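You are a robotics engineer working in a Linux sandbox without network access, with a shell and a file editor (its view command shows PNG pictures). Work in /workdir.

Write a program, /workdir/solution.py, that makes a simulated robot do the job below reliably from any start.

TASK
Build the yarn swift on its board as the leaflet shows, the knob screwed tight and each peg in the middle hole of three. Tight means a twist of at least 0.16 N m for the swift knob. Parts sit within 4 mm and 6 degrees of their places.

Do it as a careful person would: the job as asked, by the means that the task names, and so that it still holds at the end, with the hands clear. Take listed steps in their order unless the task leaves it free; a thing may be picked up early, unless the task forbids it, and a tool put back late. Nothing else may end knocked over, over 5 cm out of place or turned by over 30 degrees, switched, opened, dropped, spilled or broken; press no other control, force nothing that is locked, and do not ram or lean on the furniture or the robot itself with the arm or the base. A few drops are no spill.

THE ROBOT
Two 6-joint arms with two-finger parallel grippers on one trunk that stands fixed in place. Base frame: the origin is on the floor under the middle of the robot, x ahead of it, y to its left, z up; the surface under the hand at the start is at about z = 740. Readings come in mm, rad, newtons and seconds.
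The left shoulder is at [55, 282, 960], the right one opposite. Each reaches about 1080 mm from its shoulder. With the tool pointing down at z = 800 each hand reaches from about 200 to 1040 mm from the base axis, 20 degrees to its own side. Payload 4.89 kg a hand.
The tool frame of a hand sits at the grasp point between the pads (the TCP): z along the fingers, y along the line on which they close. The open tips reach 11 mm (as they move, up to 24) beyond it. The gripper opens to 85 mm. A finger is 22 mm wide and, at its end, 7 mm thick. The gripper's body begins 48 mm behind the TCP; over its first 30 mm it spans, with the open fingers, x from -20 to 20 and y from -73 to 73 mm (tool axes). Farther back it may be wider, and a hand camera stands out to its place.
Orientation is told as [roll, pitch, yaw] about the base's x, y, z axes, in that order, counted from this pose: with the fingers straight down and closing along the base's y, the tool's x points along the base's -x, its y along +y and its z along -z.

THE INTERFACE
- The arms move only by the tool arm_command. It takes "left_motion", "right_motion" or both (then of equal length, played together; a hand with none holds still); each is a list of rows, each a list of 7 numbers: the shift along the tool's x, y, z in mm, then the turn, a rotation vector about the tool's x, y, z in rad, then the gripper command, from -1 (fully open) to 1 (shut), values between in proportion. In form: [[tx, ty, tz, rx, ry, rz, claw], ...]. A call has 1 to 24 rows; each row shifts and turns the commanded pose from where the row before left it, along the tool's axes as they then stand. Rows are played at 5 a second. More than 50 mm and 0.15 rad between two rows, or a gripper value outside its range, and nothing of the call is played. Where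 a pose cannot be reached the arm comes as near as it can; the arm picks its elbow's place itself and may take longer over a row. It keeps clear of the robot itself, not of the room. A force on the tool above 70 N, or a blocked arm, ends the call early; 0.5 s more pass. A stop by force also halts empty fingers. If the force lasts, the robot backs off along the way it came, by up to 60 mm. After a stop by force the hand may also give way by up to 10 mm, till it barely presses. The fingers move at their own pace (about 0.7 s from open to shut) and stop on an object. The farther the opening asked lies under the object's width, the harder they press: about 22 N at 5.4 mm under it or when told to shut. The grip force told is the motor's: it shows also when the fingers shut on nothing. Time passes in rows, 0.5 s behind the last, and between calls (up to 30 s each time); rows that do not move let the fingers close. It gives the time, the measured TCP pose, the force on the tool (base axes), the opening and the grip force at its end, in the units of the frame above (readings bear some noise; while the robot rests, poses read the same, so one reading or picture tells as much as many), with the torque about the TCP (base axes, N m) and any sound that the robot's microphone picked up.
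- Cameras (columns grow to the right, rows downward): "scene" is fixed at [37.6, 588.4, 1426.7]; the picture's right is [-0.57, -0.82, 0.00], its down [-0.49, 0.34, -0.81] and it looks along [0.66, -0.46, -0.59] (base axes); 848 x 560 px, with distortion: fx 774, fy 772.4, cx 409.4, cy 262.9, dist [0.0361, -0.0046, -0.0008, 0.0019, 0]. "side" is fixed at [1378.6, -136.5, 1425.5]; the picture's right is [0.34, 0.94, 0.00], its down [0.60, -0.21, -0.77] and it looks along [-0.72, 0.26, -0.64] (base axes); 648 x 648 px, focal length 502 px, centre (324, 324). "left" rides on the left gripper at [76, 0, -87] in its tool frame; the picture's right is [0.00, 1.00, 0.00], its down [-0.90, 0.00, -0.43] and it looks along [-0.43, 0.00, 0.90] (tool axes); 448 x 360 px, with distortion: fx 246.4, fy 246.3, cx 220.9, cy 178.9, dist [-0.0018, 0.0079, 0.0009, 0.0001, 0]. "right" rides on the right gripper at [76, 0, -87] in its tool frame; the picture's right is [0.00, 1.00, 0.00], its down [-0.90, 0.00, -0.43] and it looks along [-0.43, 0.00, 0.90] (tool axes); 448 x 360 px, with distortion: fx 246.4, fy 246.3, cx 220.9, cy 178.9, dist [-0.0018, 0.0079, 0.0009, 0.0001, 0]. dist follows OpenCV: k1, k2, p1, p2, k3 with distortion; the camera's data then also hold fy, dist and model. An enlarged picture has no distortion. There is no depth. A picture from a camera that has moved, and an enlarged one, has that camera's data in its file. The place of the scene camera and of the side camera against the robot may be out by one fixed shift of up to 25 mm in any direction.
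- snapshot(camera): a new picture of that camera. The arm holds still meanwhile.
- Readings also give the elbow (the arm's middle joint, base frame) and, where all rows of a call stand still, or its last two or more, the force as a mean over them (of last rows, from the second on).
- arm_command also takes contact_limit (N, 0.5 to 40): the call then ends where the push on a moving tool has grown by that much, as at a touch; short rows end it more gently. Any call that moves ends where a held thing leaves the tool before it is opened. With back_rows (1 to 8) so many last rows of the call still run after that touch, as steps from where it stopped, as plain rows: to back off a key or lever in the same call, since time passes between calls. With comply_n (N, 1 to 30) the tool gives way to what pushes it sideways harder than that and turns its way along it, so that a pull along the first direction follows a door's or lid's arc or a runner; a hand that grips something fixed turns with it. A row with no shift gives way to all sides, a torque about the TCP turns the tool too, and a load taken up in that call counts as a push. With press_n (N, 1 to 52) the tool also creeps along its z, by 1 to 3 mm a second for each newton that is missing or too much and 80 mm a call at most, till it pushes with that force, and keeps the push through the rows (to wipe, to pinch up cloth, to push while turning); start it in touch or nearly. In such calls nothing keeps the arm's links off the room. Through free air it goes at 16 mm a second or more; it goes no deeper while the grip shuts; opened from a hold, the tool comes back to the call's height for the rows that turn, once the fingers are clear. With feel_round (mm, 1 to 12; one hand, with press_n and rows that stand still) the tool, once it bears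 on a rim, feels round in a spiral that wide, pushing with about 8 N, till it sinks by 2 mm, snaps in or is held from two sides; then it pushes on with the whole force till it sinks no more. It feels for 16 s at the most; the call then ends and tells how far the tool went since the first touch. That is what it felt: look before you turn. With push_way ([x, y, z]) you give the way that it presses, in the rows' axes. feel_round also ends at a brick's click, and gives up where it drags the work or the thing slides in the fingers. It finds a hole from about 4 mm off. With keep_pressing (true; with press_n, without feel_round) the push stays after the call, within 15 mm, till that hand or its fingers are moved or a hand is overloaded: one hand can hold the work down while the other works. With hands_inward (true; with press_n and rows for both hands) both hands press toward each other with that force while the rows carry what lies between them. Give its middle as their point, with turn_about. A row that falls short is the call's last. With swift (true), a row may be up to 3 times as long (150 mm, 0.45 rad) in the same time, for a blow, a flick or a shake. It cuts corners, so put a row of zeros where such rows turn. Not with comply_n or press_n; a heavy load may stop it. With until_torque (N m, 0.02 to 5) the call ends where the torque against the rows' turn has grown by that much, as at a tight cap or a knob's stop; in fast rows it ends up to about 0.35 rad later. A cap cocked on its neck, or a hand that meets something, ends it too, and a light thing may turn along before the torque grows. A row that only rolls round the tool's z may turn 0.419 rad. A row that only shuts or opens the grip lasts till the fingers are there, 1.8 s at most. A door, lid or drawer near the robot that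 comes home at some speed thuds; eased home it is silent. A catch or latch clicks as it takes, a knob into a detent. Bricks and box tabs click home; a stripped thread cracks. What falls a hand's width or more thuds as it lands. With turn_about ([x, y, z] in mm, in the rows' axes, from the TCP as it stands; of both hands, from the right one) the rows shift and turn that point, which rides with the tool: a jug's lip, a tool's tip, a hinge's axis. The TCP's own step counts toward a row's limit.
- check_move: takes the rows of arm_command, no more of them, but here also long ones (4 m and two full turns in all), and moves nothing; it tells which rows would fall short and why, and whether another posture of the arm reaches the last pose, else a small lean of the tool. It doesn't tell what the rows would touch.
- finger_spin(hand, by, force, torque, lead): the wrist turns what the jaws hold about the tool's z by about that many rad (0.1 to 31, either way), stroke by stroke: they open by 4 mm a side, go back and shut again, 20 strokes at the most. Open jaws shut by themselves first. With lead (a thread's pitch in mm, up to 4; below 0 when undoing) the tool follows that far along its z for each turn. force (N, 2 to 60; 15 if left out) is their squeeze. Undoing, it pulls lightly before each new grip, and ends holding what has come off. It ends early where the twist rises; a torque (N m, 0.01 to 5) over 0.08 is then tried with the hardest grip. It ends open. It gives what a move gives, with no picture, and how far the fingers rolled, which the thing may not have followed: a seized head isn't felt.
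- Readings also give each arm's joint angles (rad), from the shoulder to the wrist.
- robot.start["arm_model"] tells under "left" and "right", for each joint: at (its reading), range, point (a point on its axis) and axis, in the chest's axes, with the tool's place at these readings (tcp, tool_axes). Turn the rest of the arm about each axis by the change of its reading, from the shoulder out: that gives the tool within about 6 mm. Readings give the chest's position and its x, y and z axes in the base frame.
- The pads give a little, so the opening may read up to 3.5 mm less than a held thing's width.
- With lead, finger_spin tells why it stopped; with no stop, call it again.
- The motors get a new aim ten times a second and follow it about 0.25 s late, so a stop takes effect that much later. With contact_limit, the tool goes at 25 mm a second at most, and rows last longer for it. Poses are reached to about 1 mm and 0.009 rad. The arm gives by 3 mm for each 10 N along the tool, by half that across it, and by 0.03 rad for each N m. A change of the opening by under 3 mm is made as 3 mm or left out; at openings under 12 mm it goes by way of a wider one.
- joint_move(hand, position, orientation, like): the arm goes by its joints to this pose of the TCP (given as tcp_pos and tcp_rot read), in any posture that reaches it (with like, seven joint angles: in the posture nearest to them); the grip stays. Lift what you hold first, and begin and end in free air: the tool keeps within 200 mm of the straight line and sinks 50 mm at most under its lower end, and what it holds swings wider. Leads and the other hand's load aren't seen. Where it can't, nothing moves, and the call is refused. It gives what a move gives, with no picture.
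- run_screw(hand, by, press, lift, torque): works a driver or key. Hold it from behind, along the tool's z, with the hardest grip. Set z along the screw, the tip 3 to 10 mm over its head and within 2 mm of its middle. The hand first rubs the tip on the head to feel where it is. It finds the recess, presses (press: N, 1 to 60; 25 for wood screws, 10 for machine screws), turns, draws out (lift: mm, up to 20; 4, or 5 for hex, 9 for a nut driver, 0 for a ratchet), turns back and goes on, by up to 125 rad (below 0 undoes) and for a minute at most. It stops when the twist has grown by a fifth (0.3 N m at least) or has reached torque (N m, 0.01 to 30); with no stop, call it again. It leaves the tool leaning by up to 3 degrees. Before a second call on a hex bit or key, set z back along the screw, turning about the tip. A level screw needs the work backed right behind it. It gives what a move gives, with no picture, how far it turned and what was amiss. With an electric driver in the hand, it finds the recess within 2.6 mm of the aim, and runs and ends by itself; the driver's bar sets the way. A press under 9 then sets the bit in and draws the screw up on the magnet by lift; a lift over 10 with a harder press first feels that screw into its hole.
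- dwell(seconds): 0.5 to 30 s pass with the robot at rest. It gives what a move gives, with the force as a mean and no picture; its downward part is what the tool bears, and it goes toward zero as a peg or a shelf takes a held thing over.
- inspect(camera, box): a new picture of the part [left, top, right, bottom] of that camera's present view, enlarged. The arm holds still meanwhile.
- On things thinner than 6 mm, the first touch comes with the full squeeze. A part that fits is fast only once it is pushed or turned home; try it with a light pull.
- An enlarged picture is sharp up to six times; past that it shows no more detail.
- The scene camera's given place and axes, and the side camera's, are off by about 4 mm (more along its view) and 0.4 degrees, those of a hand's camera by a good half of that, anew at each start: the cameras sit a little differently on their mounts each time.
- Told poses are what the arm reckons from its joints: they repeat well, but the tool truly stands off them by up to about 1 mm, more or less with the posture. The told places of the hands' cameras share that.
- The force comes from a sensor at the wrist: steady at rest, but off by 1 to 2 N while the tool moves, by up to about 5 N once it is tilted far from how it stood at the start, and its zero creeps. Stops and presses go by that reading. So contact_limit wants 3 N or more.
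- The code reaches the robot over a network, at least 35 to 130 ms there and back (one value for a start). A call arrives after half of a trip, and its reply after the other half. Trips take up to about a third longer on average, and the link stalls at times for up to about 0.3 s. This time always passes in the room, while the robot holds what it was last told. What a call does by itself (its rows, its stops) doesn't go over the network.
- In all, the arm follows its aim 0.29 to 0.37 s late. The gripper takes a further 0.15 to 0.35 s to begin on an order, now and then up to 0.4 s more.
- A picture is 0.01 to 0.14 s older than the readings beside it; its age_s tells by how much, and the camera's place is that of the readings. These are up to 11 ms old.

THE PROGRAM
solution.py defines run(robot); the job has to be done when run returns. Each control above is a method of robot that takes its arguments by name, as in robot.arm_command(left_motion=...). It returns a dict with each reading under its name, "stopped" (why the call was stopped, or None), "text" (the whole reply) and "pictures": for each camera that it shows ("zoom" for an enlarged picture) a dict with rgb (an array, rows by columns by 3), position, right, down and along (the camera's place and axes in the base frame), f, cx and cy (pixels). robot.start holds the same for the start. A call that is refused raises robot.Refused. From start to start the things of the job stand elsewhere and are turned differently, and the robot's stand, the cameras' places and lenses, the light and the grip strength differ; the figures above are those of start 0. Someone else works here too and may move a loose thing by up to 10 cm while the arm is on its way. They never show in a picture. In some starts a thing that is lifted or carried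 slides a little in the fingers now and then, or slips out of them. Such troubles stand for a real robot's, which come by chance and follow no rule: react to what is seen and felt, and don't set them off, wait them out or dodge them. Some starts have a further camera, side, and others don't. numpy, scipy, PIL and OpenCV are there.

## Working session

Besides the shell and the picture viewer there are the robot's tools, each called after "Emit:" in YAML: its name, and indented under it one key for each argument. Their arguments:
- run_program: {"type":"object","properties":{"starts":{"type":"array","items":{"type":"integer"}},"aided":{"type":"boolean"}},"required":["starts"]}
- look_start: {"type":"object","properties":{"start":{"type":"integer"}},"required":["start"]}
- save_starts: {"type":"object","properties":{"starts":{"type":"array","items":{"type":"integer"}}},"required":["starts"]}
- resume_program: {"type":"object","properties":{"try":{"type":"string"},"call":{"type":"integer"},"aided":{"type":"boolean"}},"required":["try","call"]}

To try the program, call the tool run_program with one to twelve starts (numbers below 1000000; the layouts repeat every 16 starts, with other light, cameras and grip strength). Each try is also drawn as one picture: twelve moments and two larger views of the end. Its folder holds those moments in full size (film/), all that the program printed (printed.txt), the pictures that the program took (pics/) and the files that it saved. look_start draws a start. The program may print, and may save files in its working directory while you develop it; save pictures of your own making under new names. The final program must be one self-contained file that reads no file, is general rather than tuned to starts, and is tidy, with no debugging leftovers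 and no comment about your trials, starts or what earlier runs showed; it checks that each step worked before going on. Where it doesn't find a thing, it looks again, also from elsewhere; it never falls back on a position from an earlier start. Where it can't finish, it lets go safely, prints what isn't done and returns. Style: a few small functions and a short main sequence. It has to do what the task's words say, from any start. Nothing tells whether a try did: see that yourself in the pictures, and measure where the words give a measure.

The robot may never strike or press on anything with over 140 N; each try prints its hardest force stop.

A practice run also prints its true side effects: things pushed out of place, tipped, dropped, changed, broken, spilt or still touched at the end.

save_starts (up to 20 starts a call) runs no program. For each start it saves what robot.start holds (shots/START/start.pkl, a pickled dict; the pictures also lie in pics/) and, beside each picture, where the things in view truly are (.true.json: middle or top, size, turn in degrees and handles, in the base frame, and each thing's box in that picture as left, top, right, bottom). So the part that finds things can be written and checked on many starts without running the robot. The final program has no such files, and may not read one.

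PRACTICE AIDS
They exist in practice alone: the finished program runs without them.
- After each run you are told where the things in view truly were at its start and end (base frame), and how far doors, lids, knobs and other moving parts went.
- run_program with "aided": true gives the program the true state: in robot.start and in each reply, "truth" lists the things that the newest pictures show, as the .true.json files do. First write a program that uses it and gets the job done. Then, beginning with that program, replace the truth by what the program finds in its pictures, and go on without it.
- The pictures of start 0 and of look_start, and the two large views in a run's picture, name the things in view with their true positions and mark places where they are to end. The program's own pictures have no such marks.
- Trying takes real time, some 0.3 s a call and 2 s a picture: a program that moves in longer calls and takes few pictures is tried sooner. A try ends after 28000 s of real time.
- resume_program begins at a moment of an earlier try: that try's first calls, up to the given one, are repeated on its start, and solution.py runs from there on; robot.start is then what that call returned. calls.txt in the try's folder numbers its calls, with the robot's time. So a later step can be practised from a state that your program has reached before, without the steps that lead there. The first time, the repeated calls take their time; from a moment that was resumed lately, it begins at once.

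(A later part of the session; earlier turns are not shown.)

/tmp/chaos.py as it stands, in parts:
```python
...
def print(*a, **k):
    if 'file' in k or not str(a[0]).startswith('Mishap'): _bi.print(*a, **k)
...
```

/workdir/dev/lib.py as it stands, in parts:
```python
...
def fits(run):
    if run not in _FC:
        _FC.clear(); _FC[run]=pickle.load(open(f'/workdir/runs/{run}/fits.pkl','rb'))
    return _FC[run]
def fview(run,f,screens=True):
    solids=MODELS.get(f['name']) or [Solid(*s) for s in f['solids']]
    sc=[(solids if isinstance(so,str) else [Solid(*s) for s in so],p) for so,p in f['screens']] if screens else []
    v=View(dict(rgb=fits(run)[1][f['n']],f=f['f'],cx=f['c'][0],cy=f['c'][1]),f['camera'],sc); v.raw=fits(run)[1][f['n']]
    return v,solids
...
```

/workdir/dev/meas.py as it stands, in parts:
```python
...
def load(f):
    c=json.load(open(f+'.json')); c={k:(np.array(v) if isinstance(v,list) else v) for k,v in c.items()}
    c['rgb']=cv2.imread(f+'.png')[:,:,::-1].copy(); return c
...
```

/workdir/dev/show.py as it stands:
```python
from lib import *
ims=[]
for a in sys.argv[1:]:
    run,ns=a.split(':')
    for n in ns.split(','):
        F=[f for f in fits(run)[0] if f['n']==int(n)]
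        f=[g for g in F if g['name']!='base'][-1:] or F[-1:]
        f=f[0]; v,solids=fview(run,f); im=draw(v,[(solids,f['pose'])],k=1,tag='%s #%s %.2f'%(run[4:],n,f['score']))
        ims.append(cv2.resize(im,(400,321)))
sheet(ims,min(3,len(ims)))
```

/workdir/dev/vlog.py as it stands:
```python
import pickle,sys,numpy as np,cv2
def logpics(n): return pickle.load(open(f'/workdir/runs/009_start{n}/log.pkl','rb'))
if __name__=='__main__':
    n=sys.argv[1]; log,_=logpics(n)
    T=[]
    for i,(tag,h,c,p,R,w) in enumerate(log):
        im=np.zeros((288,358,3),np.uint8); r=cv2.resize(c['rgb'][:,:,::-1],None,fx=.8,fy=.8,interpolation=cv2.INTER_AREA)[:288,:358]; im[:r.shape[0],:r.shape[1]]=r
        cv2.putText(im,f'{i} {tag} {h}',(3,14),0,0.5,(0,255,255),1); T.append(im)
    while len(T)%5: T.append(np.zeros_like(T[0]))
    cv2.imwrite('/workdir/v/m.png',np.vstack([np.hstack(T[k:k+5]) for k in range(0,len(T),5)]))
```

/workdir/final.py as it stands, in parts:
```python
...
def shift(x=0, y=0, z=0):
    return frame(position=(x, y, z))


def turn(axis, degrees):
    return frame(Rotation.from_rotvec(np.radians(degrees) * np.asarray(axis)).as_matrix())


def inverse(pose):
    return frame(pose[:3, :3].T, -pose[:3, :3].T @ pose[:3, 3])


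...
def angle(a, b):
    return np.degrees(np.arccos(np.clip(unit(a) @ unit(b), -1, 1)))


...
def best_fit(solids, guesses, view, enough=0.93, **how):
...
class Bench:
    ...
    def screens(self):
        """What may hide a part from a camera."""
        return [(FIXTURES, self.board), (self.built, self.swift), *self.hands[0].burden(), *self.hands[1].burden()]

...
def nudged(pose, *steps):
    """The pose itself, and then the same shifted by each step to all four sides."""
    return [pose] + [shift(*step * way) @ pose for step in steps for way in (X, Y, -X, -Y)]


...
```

View /workdir/v/m.png

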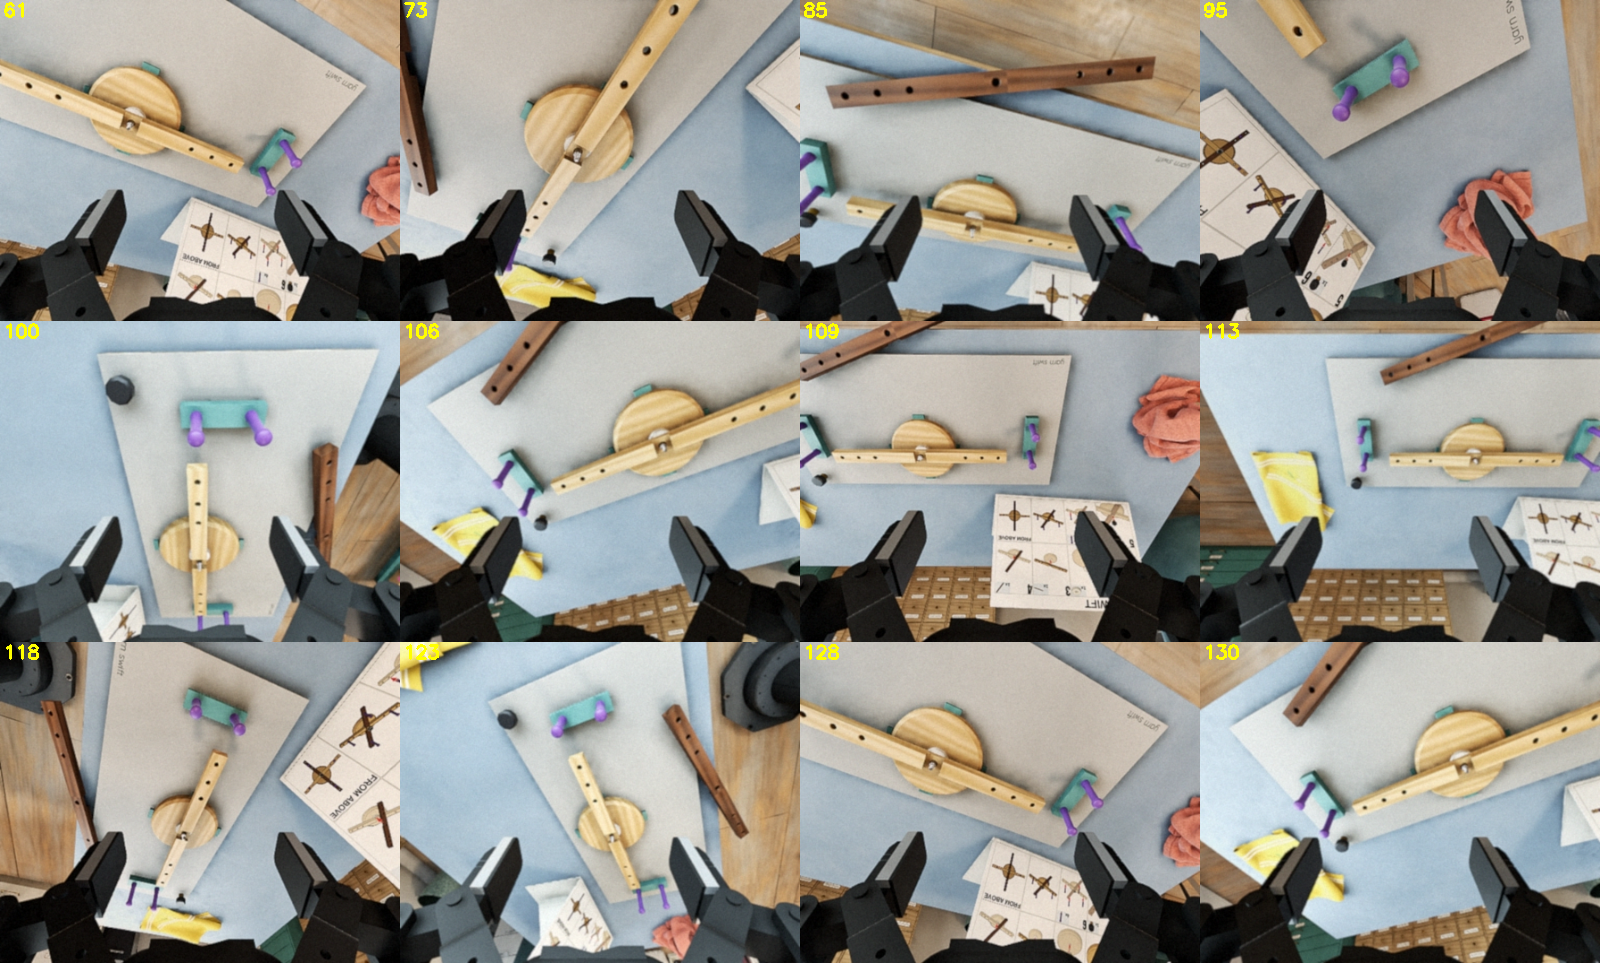

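Emit:
resume_program:
  try: "030_start3025"
  call: 108
  aided: true

```text
start 3025: the program ran to its end; ended at 216 s after 8 calls; force stops 0; side effects: none; picture: runs/032_start3025/film.png
truly, at the start (base frame, mm): bearing washer middle [856.0, 93.0, 757.0], turned -56.0 degrees; pale swift arm middle [685.0, -40.0, 761.0], turned -90.0 degrees; dark swift arm middle [585.0, -60.0, 760.0], turned 95.0 degrees; swift peg middle [735.0, 230.0, 797.0], turned -90.0 degrees; swift peg middle [805.0, 230.0, 797.0], turned -90.0 degrees; swift peg middle [735.0, -310.0, 797.0], turned -90.0 degrees; swift peg middle [805.0, -310.0, 797.0], turned -90.0 degrees; swift knob middle [894.0, -345.0, 768.0], turned -118.0 degrees; swift board middle [755.0, -40.0, 755.0], turned -90.0 degrees; swift base middle [805.0, -40.0, 783.0], turned -90.0 degrees
truly, at the end (base frame, mm): bearing washer middle [805.0, -39.0, 779.0], turned -89.0 degrees; pale swift arm middle [805.0, -40.0, 793.0], turned -90.0 degrees; dark swift arm middle [573.0, -61.0, 756.0], turned 96.0 degrees; swift peg middle [735.0, 230.0, 797.0], turned -90.0 degrees; swift peg middle [805.0, 230.0, 797.0], turned -90.0 degrees; swift peg middle [735.0, -310.0, 797.0], turned -90.0 degrees; swift peg middle [805.0, -310.0, 797.0], turned -90.0 degrees; swift knob middle [894.0, -345.0, 768.0], turned -118.0 degrees; swift board middle [755.0, -40.0, 755.0], turned -90.0 degrees; swift base middle [805.0, -40.0, 783.0], turned -90.0 degrees
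{'right_tcp_pos': [586.9, -100.5, 785.0], 'right_tcp_rot': [0.004, 0.118, 1.67], 'right_gripper_width': 41.2, 'right_wrist_force': [-0.3, -0.2, 0.5]}
[('dark swift arm', [585.0, -60.0, 760.0], 20, 95.0)]
{'right_tcp_pos': [588.3, -99.6, 794.2], 'right_tcp_rot': [-0.007, 0.118, 1.67], 'right_gripper_width': 0.0, 'right_wrist_force': [-0.3, 1.3, 21.6]}
[('dark swift arm', [573.0, -61.0, 756.0], 16, 96.0)]
{'right_tcp_pos': [587.7, -99.7, 794.9], 'right_tcp_rot': [-0.007, 0.118, 1.67], 'right_gripper_width': 40.8, 'right_wrist_force': [0.0, -0.5, -0.3]}
[('dark swift arm', [573.0, -61.0, 756.0], 17, 96.0)]
```

```bash
cd /workdir; export OMP_NUM_THREADS=1 OPENBLAS_NUM_THREADS=1; ls runs/*/fits.pkl | cut -d/ -f2 | cut -d_ -f1 | uniq -c; df -h . | tail -1; cat > dev/t1.py <<'E'
from lib import *
import os
rows=[]
for run in sorted(os.listdir('/workdir/runs')):
    if run[:3]<'018' or not os.path.exists(f'/workdir/runs/{run}/fits.pkl'): continue
    for f in fits(run)[0]:
        if f['caller'] in ('sight','sight_load') and f['truth'] and f['name']!='base':
            t=min(f['truth'],key=lambda t:np.linalg.norm(np.array(t['centre'])-f['pose'][:3,3]))
            rows.append((run,f['n'],f['caller'],f['name'],f['score'],np.linalg.norm(np.array(t['centre'])-f['pose'][:3,3]),t.get('tilt'),angle(f['pose'][:3,2],Z)))
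pickle.dump(rows,open('t1.pkl','wb'))
for c in ('sight','sight_load'):
    for n in ('washer','pale','dark','knob','peg'):
        R=[r for r in rows if r[2]==c and r[3]==n]; s=np.array([r[4] for r in R]); e=np.array([r[5] for r in R])
        print(c,n,len(R),'score pct',np.percentile(s,[1,5,25,50]),'err pct',np.percentile(e,[50,95,99]),'bad',[(r[0][:3]+'_'+r[0][9:],r[1],round(r[4],2),round(r[5],1)) for r in R if r[5]>3.5 and r[4]>.45][:14])
E
cd dev; python t1.py
```

```text
      1 010
     12 011
      8 012
      8 013
      2 014
      1 017
      1 018
      4 019
      4 020
      4 021
     12 022
      6 023
      6 025
      6 026
      6 027
      6 028
      1 029
      2 031
/dev/vda        252G   16G   66G  20% /
sight washer 139 score pct [0.33 0.68 0.79 1.  ] err pct [ 0.74  1.64 50.82] bad []
sight pale 188 score pct [0.75 0.86 0.93 0.98] err pct [0.97 2.06 3.73] bad [('019_13', 67, np.float64(0.81), np.float64(3.7)), ('020_2', 65, np.float64(0.91), np.float64(3.7)), ('027_2', 77, np.float64(0.9), np.float64(4.7))]
sight dark 144 score pct [0.45 0.72 0.91 0.96] err pct [ 0.95  6.66 40.59] bad [('021_2', 158, np.float64(0.74), np.float64(9.2)), ('021_2', 159, np.float64(0.89), np.float64(7.3)), ('021_6', 274, np.float64(0.64), np.float64(57.0)), ('027_15', 196, np.float64(0.84), np.float64(9.0)), ('027_15', 197, np.float64(0.84), np.float64(7.4)), ('031_3025', 43, np.float64(0.81), np.float64(10.1))]
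sight knob 151 score pct [0.1  0.74 0.82 0.86] err pct [  1.1    2.37 449.69] bad [('022_107', 44, np.float64(0.82), np.float64(6.1)), ('023_10', 196, np.float64(0.82), np.float64(3.8)), ('023_3', 146, np.float64(0.57), np.float64(12.9))]
sight peg 311 score pct [0.17 0.89 0.93 0.95] err pct [ 0.93  3.19 31.34] bad [('026_12', 567, np.float64(0.82), np.float64(10.7)), ('028_7', 326, np.float64(0.9), np.float64(4.6))]
sight_load washer 231 score pct [0.76 0.81 0.88 0.91] err pct [1.21 2.49 3.79] bad [('020_15', 25, np.float64(0.83), np.float64(3.9)), ('023_10', 100, np.float64(0.63), np.float64(11.1)), ('025_4', 24, np.float64(0.83), np.float64(4.1)), ('028_7', 25, np.float64(0.87), np.float64(3.6))]
sight_load pale 199 score pct [0.81 0.84 0.88 0.91] err pct [1.08 1.86 2.13] bad []
sight_load dark 188 score pct [0.84 0.9  0.95 0.96] err pct [0.93 2.36 6.6 ] bad [('026_3', 59, np.float64(0.77), np.float64(4.4)), ('031_3025', 44, np.float64(0.84), np.float64(9.0)), ('031_3025', 45, np.float64(0.84), np.float64(7.2)), ('031_3025', 46, np.float64(0.84), np.float64(6.5)), ('031_3025', 47, np.float64(0.84), np.float64(5.8)), ('031_3025', 48, np.float64(0.88), np.float64(5.4))]
sight_load knob 104 score pct [0.8  0.83 0.87 0.89] err pct [1.25 2.16 2.63] bad []
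sight_load peg 385 score pct [0.8  0.84 0.89 0.91] err pct [1.09 1.92 2.34] bad []
```

```bash
cd /workdir/dev; export OMP_NUM_THREADS=1 OPENBLAS_NUM_THREADS=1; cat > t2.py <<'E'
from lib import *
import time
rows=pickle.load(open('t1.pkl','rb'))
sel=[r for r in rows if r[2]=='sight' and r[3] in('pale','dark') and (r[4]<0.93 or r[5]>2.5)]
print(len(sel))
def A(s,p,v): return best_fit(s,nudged(p,6)+[p@turn(X,r) for r in (20,-20,40,-40)],v,enough=.8,reach=5,slack=(5,5,1,2,2,3))
def B(s,p,v): return best_fit(s,nudged(p,6)+[p@turn(X,r) for r in (20,-20,40,-40)],v,reach=5,slack=(5,5,1,2,2,3))
def C(s,p,v): return best_fit(s,[g@turn(X,r) for g in nudged(p,7) for r in (0,20,-20,40,-40)],v,reach=5,slack=(5,5,1,2,2,3))
out=[]
for r in sel[int(sys.argv[1])::2]:
    f=[f for f in fits(r[0])[0] if f['n']==r[1] and f['caller']=='sight'][0]; v,s=fview(r[0],f); t=f['truth'][0]
    line='%s #%d %s tt %s |'%(r[0],r[1],r[3],t.get('tilt')); res=[]
    for M in (A,B,C):
        t0=time.time(); p,sc=M(s,f['guess'],v); e=np.linalg.norm(p[:3,3]-t['centre']); pitch=np.degrees(np.arcsin(p[2,0]))
        line+=' %.2f e%.1f t%.0f p%.0f (%.1fs)|'%(sc,e,angle(p[:3,2],Z),pitch,time.time()-t0); res.append((sc,e,angle(p[:3,2],Z)))
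    res=np.array(res)
    if np.ptp(res[:,1])>.7 or np.ptp(res[:,2])>3 or res[:,1].max()>3: print(line,flush=True)
E
python t2.py 0 > /tmp/a.txt & python t2.py 1 > /tmp/b.txt; wait; cat /tmp/a.txt /tmp/b.txt
```

```text
92
019_start13 #67 pale tt 138 | 0.81 e3.2 t136 p0 (0.1s)| 0.90 e4.6 t126 p1 (0.4s)| 0.90 e5.3 t126 p1 (1.1s)|
019_start13 #117 pale tt 135 | 0.87 e1.5 t135 p-1 (0.0s)| 0.88 e0.7 t135 p-1 (0.4s)| 0.87 e5.6 t135 p-1 (1.4s)|
021_start2 #83 pale tt 135 | 0.87 e1.8 t134 p-1 (0.0s)| 0.88 e2.1 t134 p-1 (0.4s)| 0.88 e1.2 t134 p-1 (1.2s)|
021_start2 #159 dark tt 45 | 0.89 e7.3 t136 p-0 (0.1s)| 0.90 e7.4 t136 p-0 (0.6s)| 0.89 e7.2 t136 p-0 (1.2s)|
021_start2 #244 dark tt 51 | 0.24 e31.2 t90 p11 (0.5s)| 0.24 e31.2 t90 p11 (0.5s)| 0.33 e30.3 t90 p11 (1.5s)|
021_start6 #274 dark tt 13 | 0.64 e57.0 t91 p7 (0.5s)| 0.64 e57.0 t91 p7 (0.5s)| 0.68 e55.7 t132 p9 (1.5s)|
027_start15 #197 dark tt 45 | 0.84 e7.4 t45 p-0 (0.1s)| 0.86 e7.2 t45 p-0 (0.7s)| 0.85 e7.2 t45 p-0 (1.9s)|
027_start2 #77 pale tt 180 | 0.90 e4.7 t180 p0 (0.1s)| 1.00 e1.2 t179 p0 (0.2s)| 0.99 e3.9 t169 p-1 (0.1s)|
031_start209 #63 dark tt 20 | 0.80 e1.5 t6 p-6 (0.1s)| 0.98 e0.8 t19 p-2 (0.5s)| 0.98 e0.8 t19 p-2 (0.2s)|
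92
019_start13 #118 pale tt 45 | 0.88 e2.2 t45 p-3 (0.1s)| 0.92 e0.4 t45 p-1 (0.6s)| 0.92 e0.4 t45 p-1 (1.7s)|
020_start2 #65 pale tt 135 | 0.92 e3.7 t136 p1 (0.1s)| 0.92 e4.1 t136 p1 (0.6s)| 0.92 e3.7 t136 p1 (1.7s)|
021_start2 #158 dark tt 0 | 0.74 e9.2 t179 p1 (0.6s)| 0.74 e9.2 t179 p1 (0.6s)| 0.75 e9.2 t179 p1 (1.7s)|
021_start2 #160 dark tt 135 | 0.88 e3.1 t46 p0 (0.2s)| 0.88 e3.1 t46 p0 (0.6s)| 0.89 e3.2 t46 p1 (1.6s)|
021_start2 #232 dark tt 16 | 0.89 e2.7 t5 p-5 (0.1s)| 0.90 e2.1 t18 p-7 (0.7s)| 0.90 e3.3 t19 p-7 (1.6s)|
021_start2 #272 dark tt 14 | 0.34 e47.7 t50 p-0 (0.6s)| 0.34 e47.7 t50 p-0 (0.7s)| 0.39 e43.9 t90 p-1 (2.0s)|
027_start0 #85 pale tt 45 | 0.86 e0.5 t45 p-0 (0.0s)| 0.88 e1.4 t45 p0 (0.5s)| 0.88 e1.4 t45 p0 (1.2s)|
027_start15 #196 dark tt 134 | 0.84 e9.0 t148 p-2 (0.5s)| 0.84 e9.0 t148 p-2 (0.7s)| 0.84 e9.1 t148 p-2 (1.9s)|
027_start15 #211 dark tt 0 | 0.68 e1.2 t2 p2 (0.7s)| 0.68 e1.2 t2 p2 (0.7s)| 0.71 e9.8 t0 p0 (1.8s)|
031_start3025 #43 dark tt 20 | 0.81 e10.1 t6 p-6 (0.2s)| 1.00 e0.6 t19 p-2 (0.4s)| 1.00 e0.6 t19 p-2 (0.1s)|
```

```bash
cd /workdir/dev; export OMP_NUM_THREADS=1 OPENBLAS_NUM_THREADS=1; cat > t3.py <<'E'
from lib import *
import time
rows=pickle.load(open('t1.pkl','rb'))
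if sys.argv[1]=='0':
    sel=[r for r in rows if r[2]=='sight' and r[3] not in('pale','dark') and (0.45<r[4]<0.93)]
    Ms=[lambda s,p,v,f,e=e: best_fit(s,nudged(p,6),v,enough=e,reach=5,slack=(5,5,1,2,2,3)) for e in (.8,.93)]
else:
    sel=[r for r in rows if r[2]=='sight_load' and (r[4]<0.87 or r[5]>2.5)]
    def mk(e,xs):
        def M(s,p,v,f):
            tool=v.screens[0][1]; held=inverse(tool)@p
            G=[shift(z=-sl)@tool@turn(Y,pt)@shift(x)@held for sl in (0,5,10) for pt in (0,6,-6,14,-14) for x in xs]
            return best_fit(s,G,v,enough=e,**{k:w for k,w in f['how'].items() if k!='enough'})
        return M
    Ms=[mk(.75,[0]),mk(.87,[0]),mk(.87,[0,6,-6])]
print(len(sel)); E={}
for r in sel:
    f=[f for f in fits(r[0])[0] if f['n']==r[1] and f['caller']==r[2]][0]; v,s=fview(r[0],f)
    t=min(f['truth'],key=lambda t:np.linalg.norm(np.array(t['centre'])-f['pose'][:3,3]))
    line='%s #%d %s tt %s |'%(r[0],r[1],r[3],t.get('tilt')); res=[]
    for M in Ms:
        t0=time.time(); p,sc=M(s,f['guess'],v,f); e=np.linalg.norm(p[:3,3]-t['centre'])
        line+=' %.2f e%.1f t%.0f (%.1fs)|'%(sc,e,angle(p[:3,2],Z),time.time()-t0); res.append((sc,e,angle(p[:3,2],Z)))
    res=np.array(res); E.setdefault(r[3],[]).append(res[:,1])
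    if np.ptp(res[:,1])>1.5 or np.ptp(res[:,2])>5: print(line,flush=True)
for k,e in E.items(): print(k,len(e),np.mean(e,0),np.max(e,0))
E
timeout 550 python t3.py 0 > /tmp/a.txt & timeout 550 python t3.py 1 > /tmp/b.txt; wait; cat /tmp/a.txt /tmp/b.txt
```

```text
220
washer 55 [0.78 0.78] [1.81 1.81]
knob 116 [1.31 1.31] [12.91 12.91]
peg 49 [1.24 1.26] [10.72 10.85]
173
019_start1 #24 washer tt 0 | 0.81 e0.5 t1 (0.2s)| 0.85 e2.1 t5 (0.4s)| 0.85 e2.1 t5 (1.1s)|
019_start13 #120 pale tt 0 | 0.85 e0.2 t0 (0.1s)| 0.85 e0.2 t0 (0.9s)| 0.87 e1.9 t1 (2.7s)|
019_start4 #124 pale tt 0 | 0.85 e1.8 t1 (0.0s)| 0.89 e3.3 t3 (0.1s)| 0.89 e3.3 t3 (0.3s)|
020_start1 #31 washer tt 1 | 0.80 e1.0 t1 (0.0s)| 0.86 e2.1 t6 (0.3s)| 0.87 e3.3 t13 (0.8s)|
020_start15 #25 washer tt 0 | 0.82 e3.9 t5 (0.1s)| 0.82 e3.9 t5 (0.3s)| 0.87 e4.3 t14 (0.8s)|
020_start6 #24 washer tt 1 | 0.83 e2.0 t1 (0.0s)| 0.84 e5.0 t6 (0.2s)| 0.85 e7.1 t0 (0.7s)|
021_start2 #28 washer tt 0 | 0.80 e1.5 t0 (0.0s)| 0.92 e2.6 t5 (0.1s)| 0.92 e2.6 t5 (0.2s)|
021_start6 #54 washer tt 1 | 0.80 e1.9 t0 (0.0s)| 0.81 e2.9 t1 (0.4s)| 0.81 e1.2 t0 (1.2s)|
022_start100 #24 washer tt 2 | 0.85 e0.9 t0 (0.0s)| 0.90 e3.8 t6 (0.2s)| 0.87 e3.3 t1 (0.5s)|
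022_start100 #26 washer tt 2 | 0.81 e0.7 t1 (0.0s)| 0.92 e2.3 t6 (0.1s)| 0.88 e3.9 t0 (0.1s)|
022_start101 #23 washer tt 1 | 0.86 e0.3 t1 (0.0s)| 0.90 e1.5 t6 (0.1s)| 0.87 e2.7 t0 (0.1s)|
022_start106 #74 peg tt 1 | 0.85 e0.4 t0 (0.1s)| 0.85 e2.0 t0 (0.9s)| 0.87 e8.2 t3 (1.8s)|
022_start107 #23 washer tt 0 | 0.78 e1.2 t0 (0.0s)| 0.91 e2.2 t5 (0.1s)| 0.88 e3.6 t1 (0.1s)|
022_start108 #110 knob tt 1 | 0.82 e1.2 t0 (0.1s)| 0.82 e1.2 t0 (0.7s)| 0.84 e7.2 t14 (2.1s)|
022_start110 #28 washer tt 1 | 0.76 e2.0 t0 (0.0s)| 0.87 e3.3 t5 (0.4s)| 0.88 e4.7 t14 (0.4s)|
022_start110 #71 knob tt 2 | 0.78 e0.6 t0 (0.1s)| 0.85 e0.7 t3 (0.7s)| 0.90 e2.6 t4 (1.0s)|
022_start110 #74 knob tt 1 | 0.82 e0.6 t0 (0.1s)| 0.91 e1.3 t8 (0.1s)| 0.91 e1.3 t8 (0.2s)|
022_start110 #75 knob tt 0 | 0.79 e0.5 t0 (0.1s)| 0.87 e1.0 t7 (0.7s)| 0.91 e2.0 t4 (0.3s)|
022_start98 #28 washer tt 0 | 0.77 e1.3 t1 (0.0s)| 0.87 e3.1 t5 (0.1s)| 0.87 e3.1 t5 (0.2s)|
023_start10 #100 washer tt 180 | 0.63 e11.1 t0 (0.4s)| 0.63 e11.1 t0 (0.4s)| 0.72 e8.5 t13 (1.2s)|
023_start15 #103 washer tt 1 | 0.77 e1.4 t1 (0.0s)| 0.86 e4.6 t6 (0.4s)| 0.86 e4.6 t6 (1.1s)|
023_start5 #122 washer tt 179 | 0.85 e0.8 t0 (0.0s)| 0.85 e2.0 t1 (0.4s)| 0.86 e0.3 t0 (1.4s)|
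025_start10 #90 peg tt 0 | 0.84 e1.3 t1 (0.0s)| 0.86 e3.0 t1 (0.7s)| 0.86 e3.0 t1 (2.1s)|
025_start10 #91 peg tt 0 | 0.86 e1.3 t1 (0.1s)| 0.86 e2.8 t1 (0.8s)| 0.86 e2.8 t1 (2.1s)|
025_start15 #25 washer tt 1 | 0.85 e0.9 t1 (0.0s)| 0.88 e2.4 t5 (0.1s)| 0.88 e2.4 t5 (0.1s)|
025_start15 #27 washer tt 1 | 0.84 e2.6 t6 (0.1s)| 0.84 e2.6 t6 (0.3s)| 0.86 e3.7 t13 (0.8s)|
025_start15 #105 peg tt 1 | 0.80 e0.7 t1 (0.1s)| 0.80 e1.7 t1 (1.0s)| 0.83 e3.4 t2 (3.3s)|
025_start15 #107 peg tt 0 | 0.80 e1.0 t0 (0.1s)| 0.80 e1.0 t0 (0.8s)| 0.82 e9.3 t4 (3.0s)|
025_start3 #37 washer tt 1 | 0.86 e1.0 t0 (0.0s)| 0.94 e2.6 t5 (0.1s)| 0.92 e3.2 t0 (0.2s)|
025_start4 #24 washer tt 1 | 0.83 e4.1 t5 (0.1s)| 0.84 e8.6 t13 (0.4s)| 0.84 e8.6 t13 (1.1s)|
025_start6 #25 washer tt 1 | 0.82 e2.9 t1 (0.0s)| 0.84 e4.5 t1 (0.5s)| 0.85 e8.1 t0 (2.1s)|
026_start13 #26 washer tt 2 | 0.84 e1.2 t2 (0.0s)| 0.91 e2.7 t6 (0.1s)| 0.88 e3.5 t0 (0.1s)|
026_start3 #59 dark tt 7 | 0.77 e4.4 t5 (0.1s)| 0.97 e1.2 t7 (0.2s)| 0.97 e1.2 t7 (0.3s)|
026_start5 #29 washer tt 1 | 0.79 e1.4 t1 (0.0s)| 0.90 e2.5 t5 (0.1s)| 0.88 e3.5 t0 (0.1s)|
026_start7 #23 washer tt 1 | 0.86 e2.8 t5 (0.1s)| 0.87 e6.9 t14 (0.3s)| 0.88 e4.0 t0 (0.1s)|
027_start2 #43 washer tt 179 | 0.82 e0.7 t0 (0.0s)| 0.91 e4.5 t5 (0.2s)| 0.91 e4.5 t5 (0.7s)|
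027_start6 #40 washer tt 0 | 0.81 e2.5 t0 (0.0s)| 0.86 e4.4 t1 (0.4s)| 0.86 e4.4 t1 (1.2s)|
027_start9 #61 washer tt 179 | 0.84 e1.3 t1 (0.0s)| 0.93 e3.0 t5 (0.1s)| 0.96 e4.1 t0 (0.1s)|
028_start1 #28 washer tt 0 | 0.83 e1.0 t0 (0.0s)| 0.85 e4.1 t6 (0.4s)| 0.85 e4.1 t6 (1.3s)|
028_start1 #85 knob tt 1 | 0.85 e0.2 t0 (0.0s)| 0.89 e1.8 t5 (0.1s)| 0.89 e1.8 t5 (0.3s)|
028_start1 #86 knob tt 1 | 0.85 e0.6 t0 (0.1s)| 0.88 e2.2 t4 (0.2s)| 0.88 e2.2 t4 (0.3s)|
028_start1 #88 knob tt 1 | 0.86 e1.0 t1 (0.1s)| 0.91 e2.6 t5 (0.2s)| 0.91 e2.6 t5 (0.3s)|
028_start10 #27 washer tt 0 | 0.86 e1.2 t0 (0.0s)| 0.91 e2.5 t5 (0.1s)| 0.92 e3.4 t1 (0.1s)|
028_start5 #29 washer tt 1 | 0.83 e1.7 t1 (0.0s)| 0.95 e2.9 t6 (0.1s)| 0.95 e3.8 t0 (0.1s)|
028_start7 #25 washer tt 1 | 0.87 e3.6 t5 (0.1s)| 0.87 e5.7 t6 (0.3s)| 0.89 e8.1 t0 (0.6s)|
028_start7 #260 peg tt 1 | 0.81 e1.3 t1 (0.1s)| 0.81 e1.3 t1 (0.9s)| 0.84 e9.7 t4 (2.8s)|
028_start7 #262 peg tt 1 | 0.82 e1.0 t1 (0.1s)| 0.82 e1.8 t1 (1.6s)| 0.85 e3.0 t1 (3.2s)|
031_start209 #56 washer tt 1 | 0.76 e2.0 t1 (0.0s)| 0.93 e3.5 t6 (0.1s)| 0.93 e4.3 t0 (0.1s)|
031_start3025 #36 washer tt 0 | 0.83 e0.8 t1 (0.0s)| 0.97 e2.2 t5 (0.1s)| 0.93 e3.7 t0 (0.1s)|
031_start3025 #44 dark tt 7 | 0.84 e9.0 t5 (0.1s)| 0.86 e1.6 t8 (1.3s)| 0.91 e1.7 t5 (0.2s)|
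031_start3025 #45 dark tt 5 | 0.83 e7.2 t1 (0.1s)| 0.96 e0.5 t2 (0.2s)| 0.93 e1.5 t1 (0.2s)|
031_start3025 #46 dark tt 5 | 0.85 e6.5 t1 (0.1s)| 0.97 e1.4 t2 (0.2s)| 0.96 e1.2 t1 (0.2s)|
031_start3025 #47 dark tt 5 | 0.85 e5.8 t0 (0.1s)| 0.96 e0.9 t2 (0.2s)| 0.95 e1.0 t1 (0.2s)|
031_start3025 #48 dark tt 5 | 0.86 e5.3 t2 (0.1s)| 0.96 e1.0 t5 (0.2s)| 0.92 e6.0 t2 (0.2s)|
washer 46 [1.87 3.22 3.52] [11.13 11.13  8.64]
pale 34 [1.15 1.4  1.42] [2.14 3.26 3.26]
peg 57 [1.16 1.6  1.99] [2.6  3.01 9.67]
knob 27 [1.3  1.76 2.14] [2.74 3.24 7.21]
dark 9 [4.96 1.42 2.1 ] [8.98 2.86 6.03]
```

```bash
cd /workdir/dev; export OMP_NUM_THREADS=1 OPENBLAS_NUM_THREADS=1; python show.py 031_start3025:9,21,22,30 031_start209:12,26,34,36,49; grep -nE "fit#[1-6] " ../runs/031_start209/log.txt | cut -c1-170
```

```text
2:   0.0   fit#1 pads 1.00 [ 657.3  256.8 1089.4] tilt 179.9 hd 180.0 moved [ 0.2  3.1 -2.6] 
3:   0.0   fit#1 pads 1.00 [ 657.3  256.8 1089.4] tilt 179.9 hd 180.0 moved [ 0.  0. -0.] 
4:   0.0   fit#2 pads 0.99 [ 521.  -196.1 1070.3] tilt 179.9 hd 179.9 moved [-4.4  5.  -1.8] 
5:   0.0   fit#2 pads 0.99 [ 520.9 -196.1 1070.3] tilt 179.9 hd 179.9 moved [-0. -0. -0.] 
10:   7.3   fit#3 base 0.57 [804.9 -40.9 747. ] tilt 0.1 hd 0.3 moved [ 0.9 -2.9 -3. ] 
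22:  22.4   fit#4 base 0.69 [804.9 -39.6 752.3] tilt 0.1 hd -0.1 moved [-3.1 -1.6  2.3] 
24:  28.6   fit#5 base 0.78 [804.7 -39.6 752.3] tilt 0.1 hd -0.1 moved [-0.2 -0.   0. ] err [-0.3  0.4  0.8] true tilt 0 yaw -90.0 pale [(-90.0, 0)]
```

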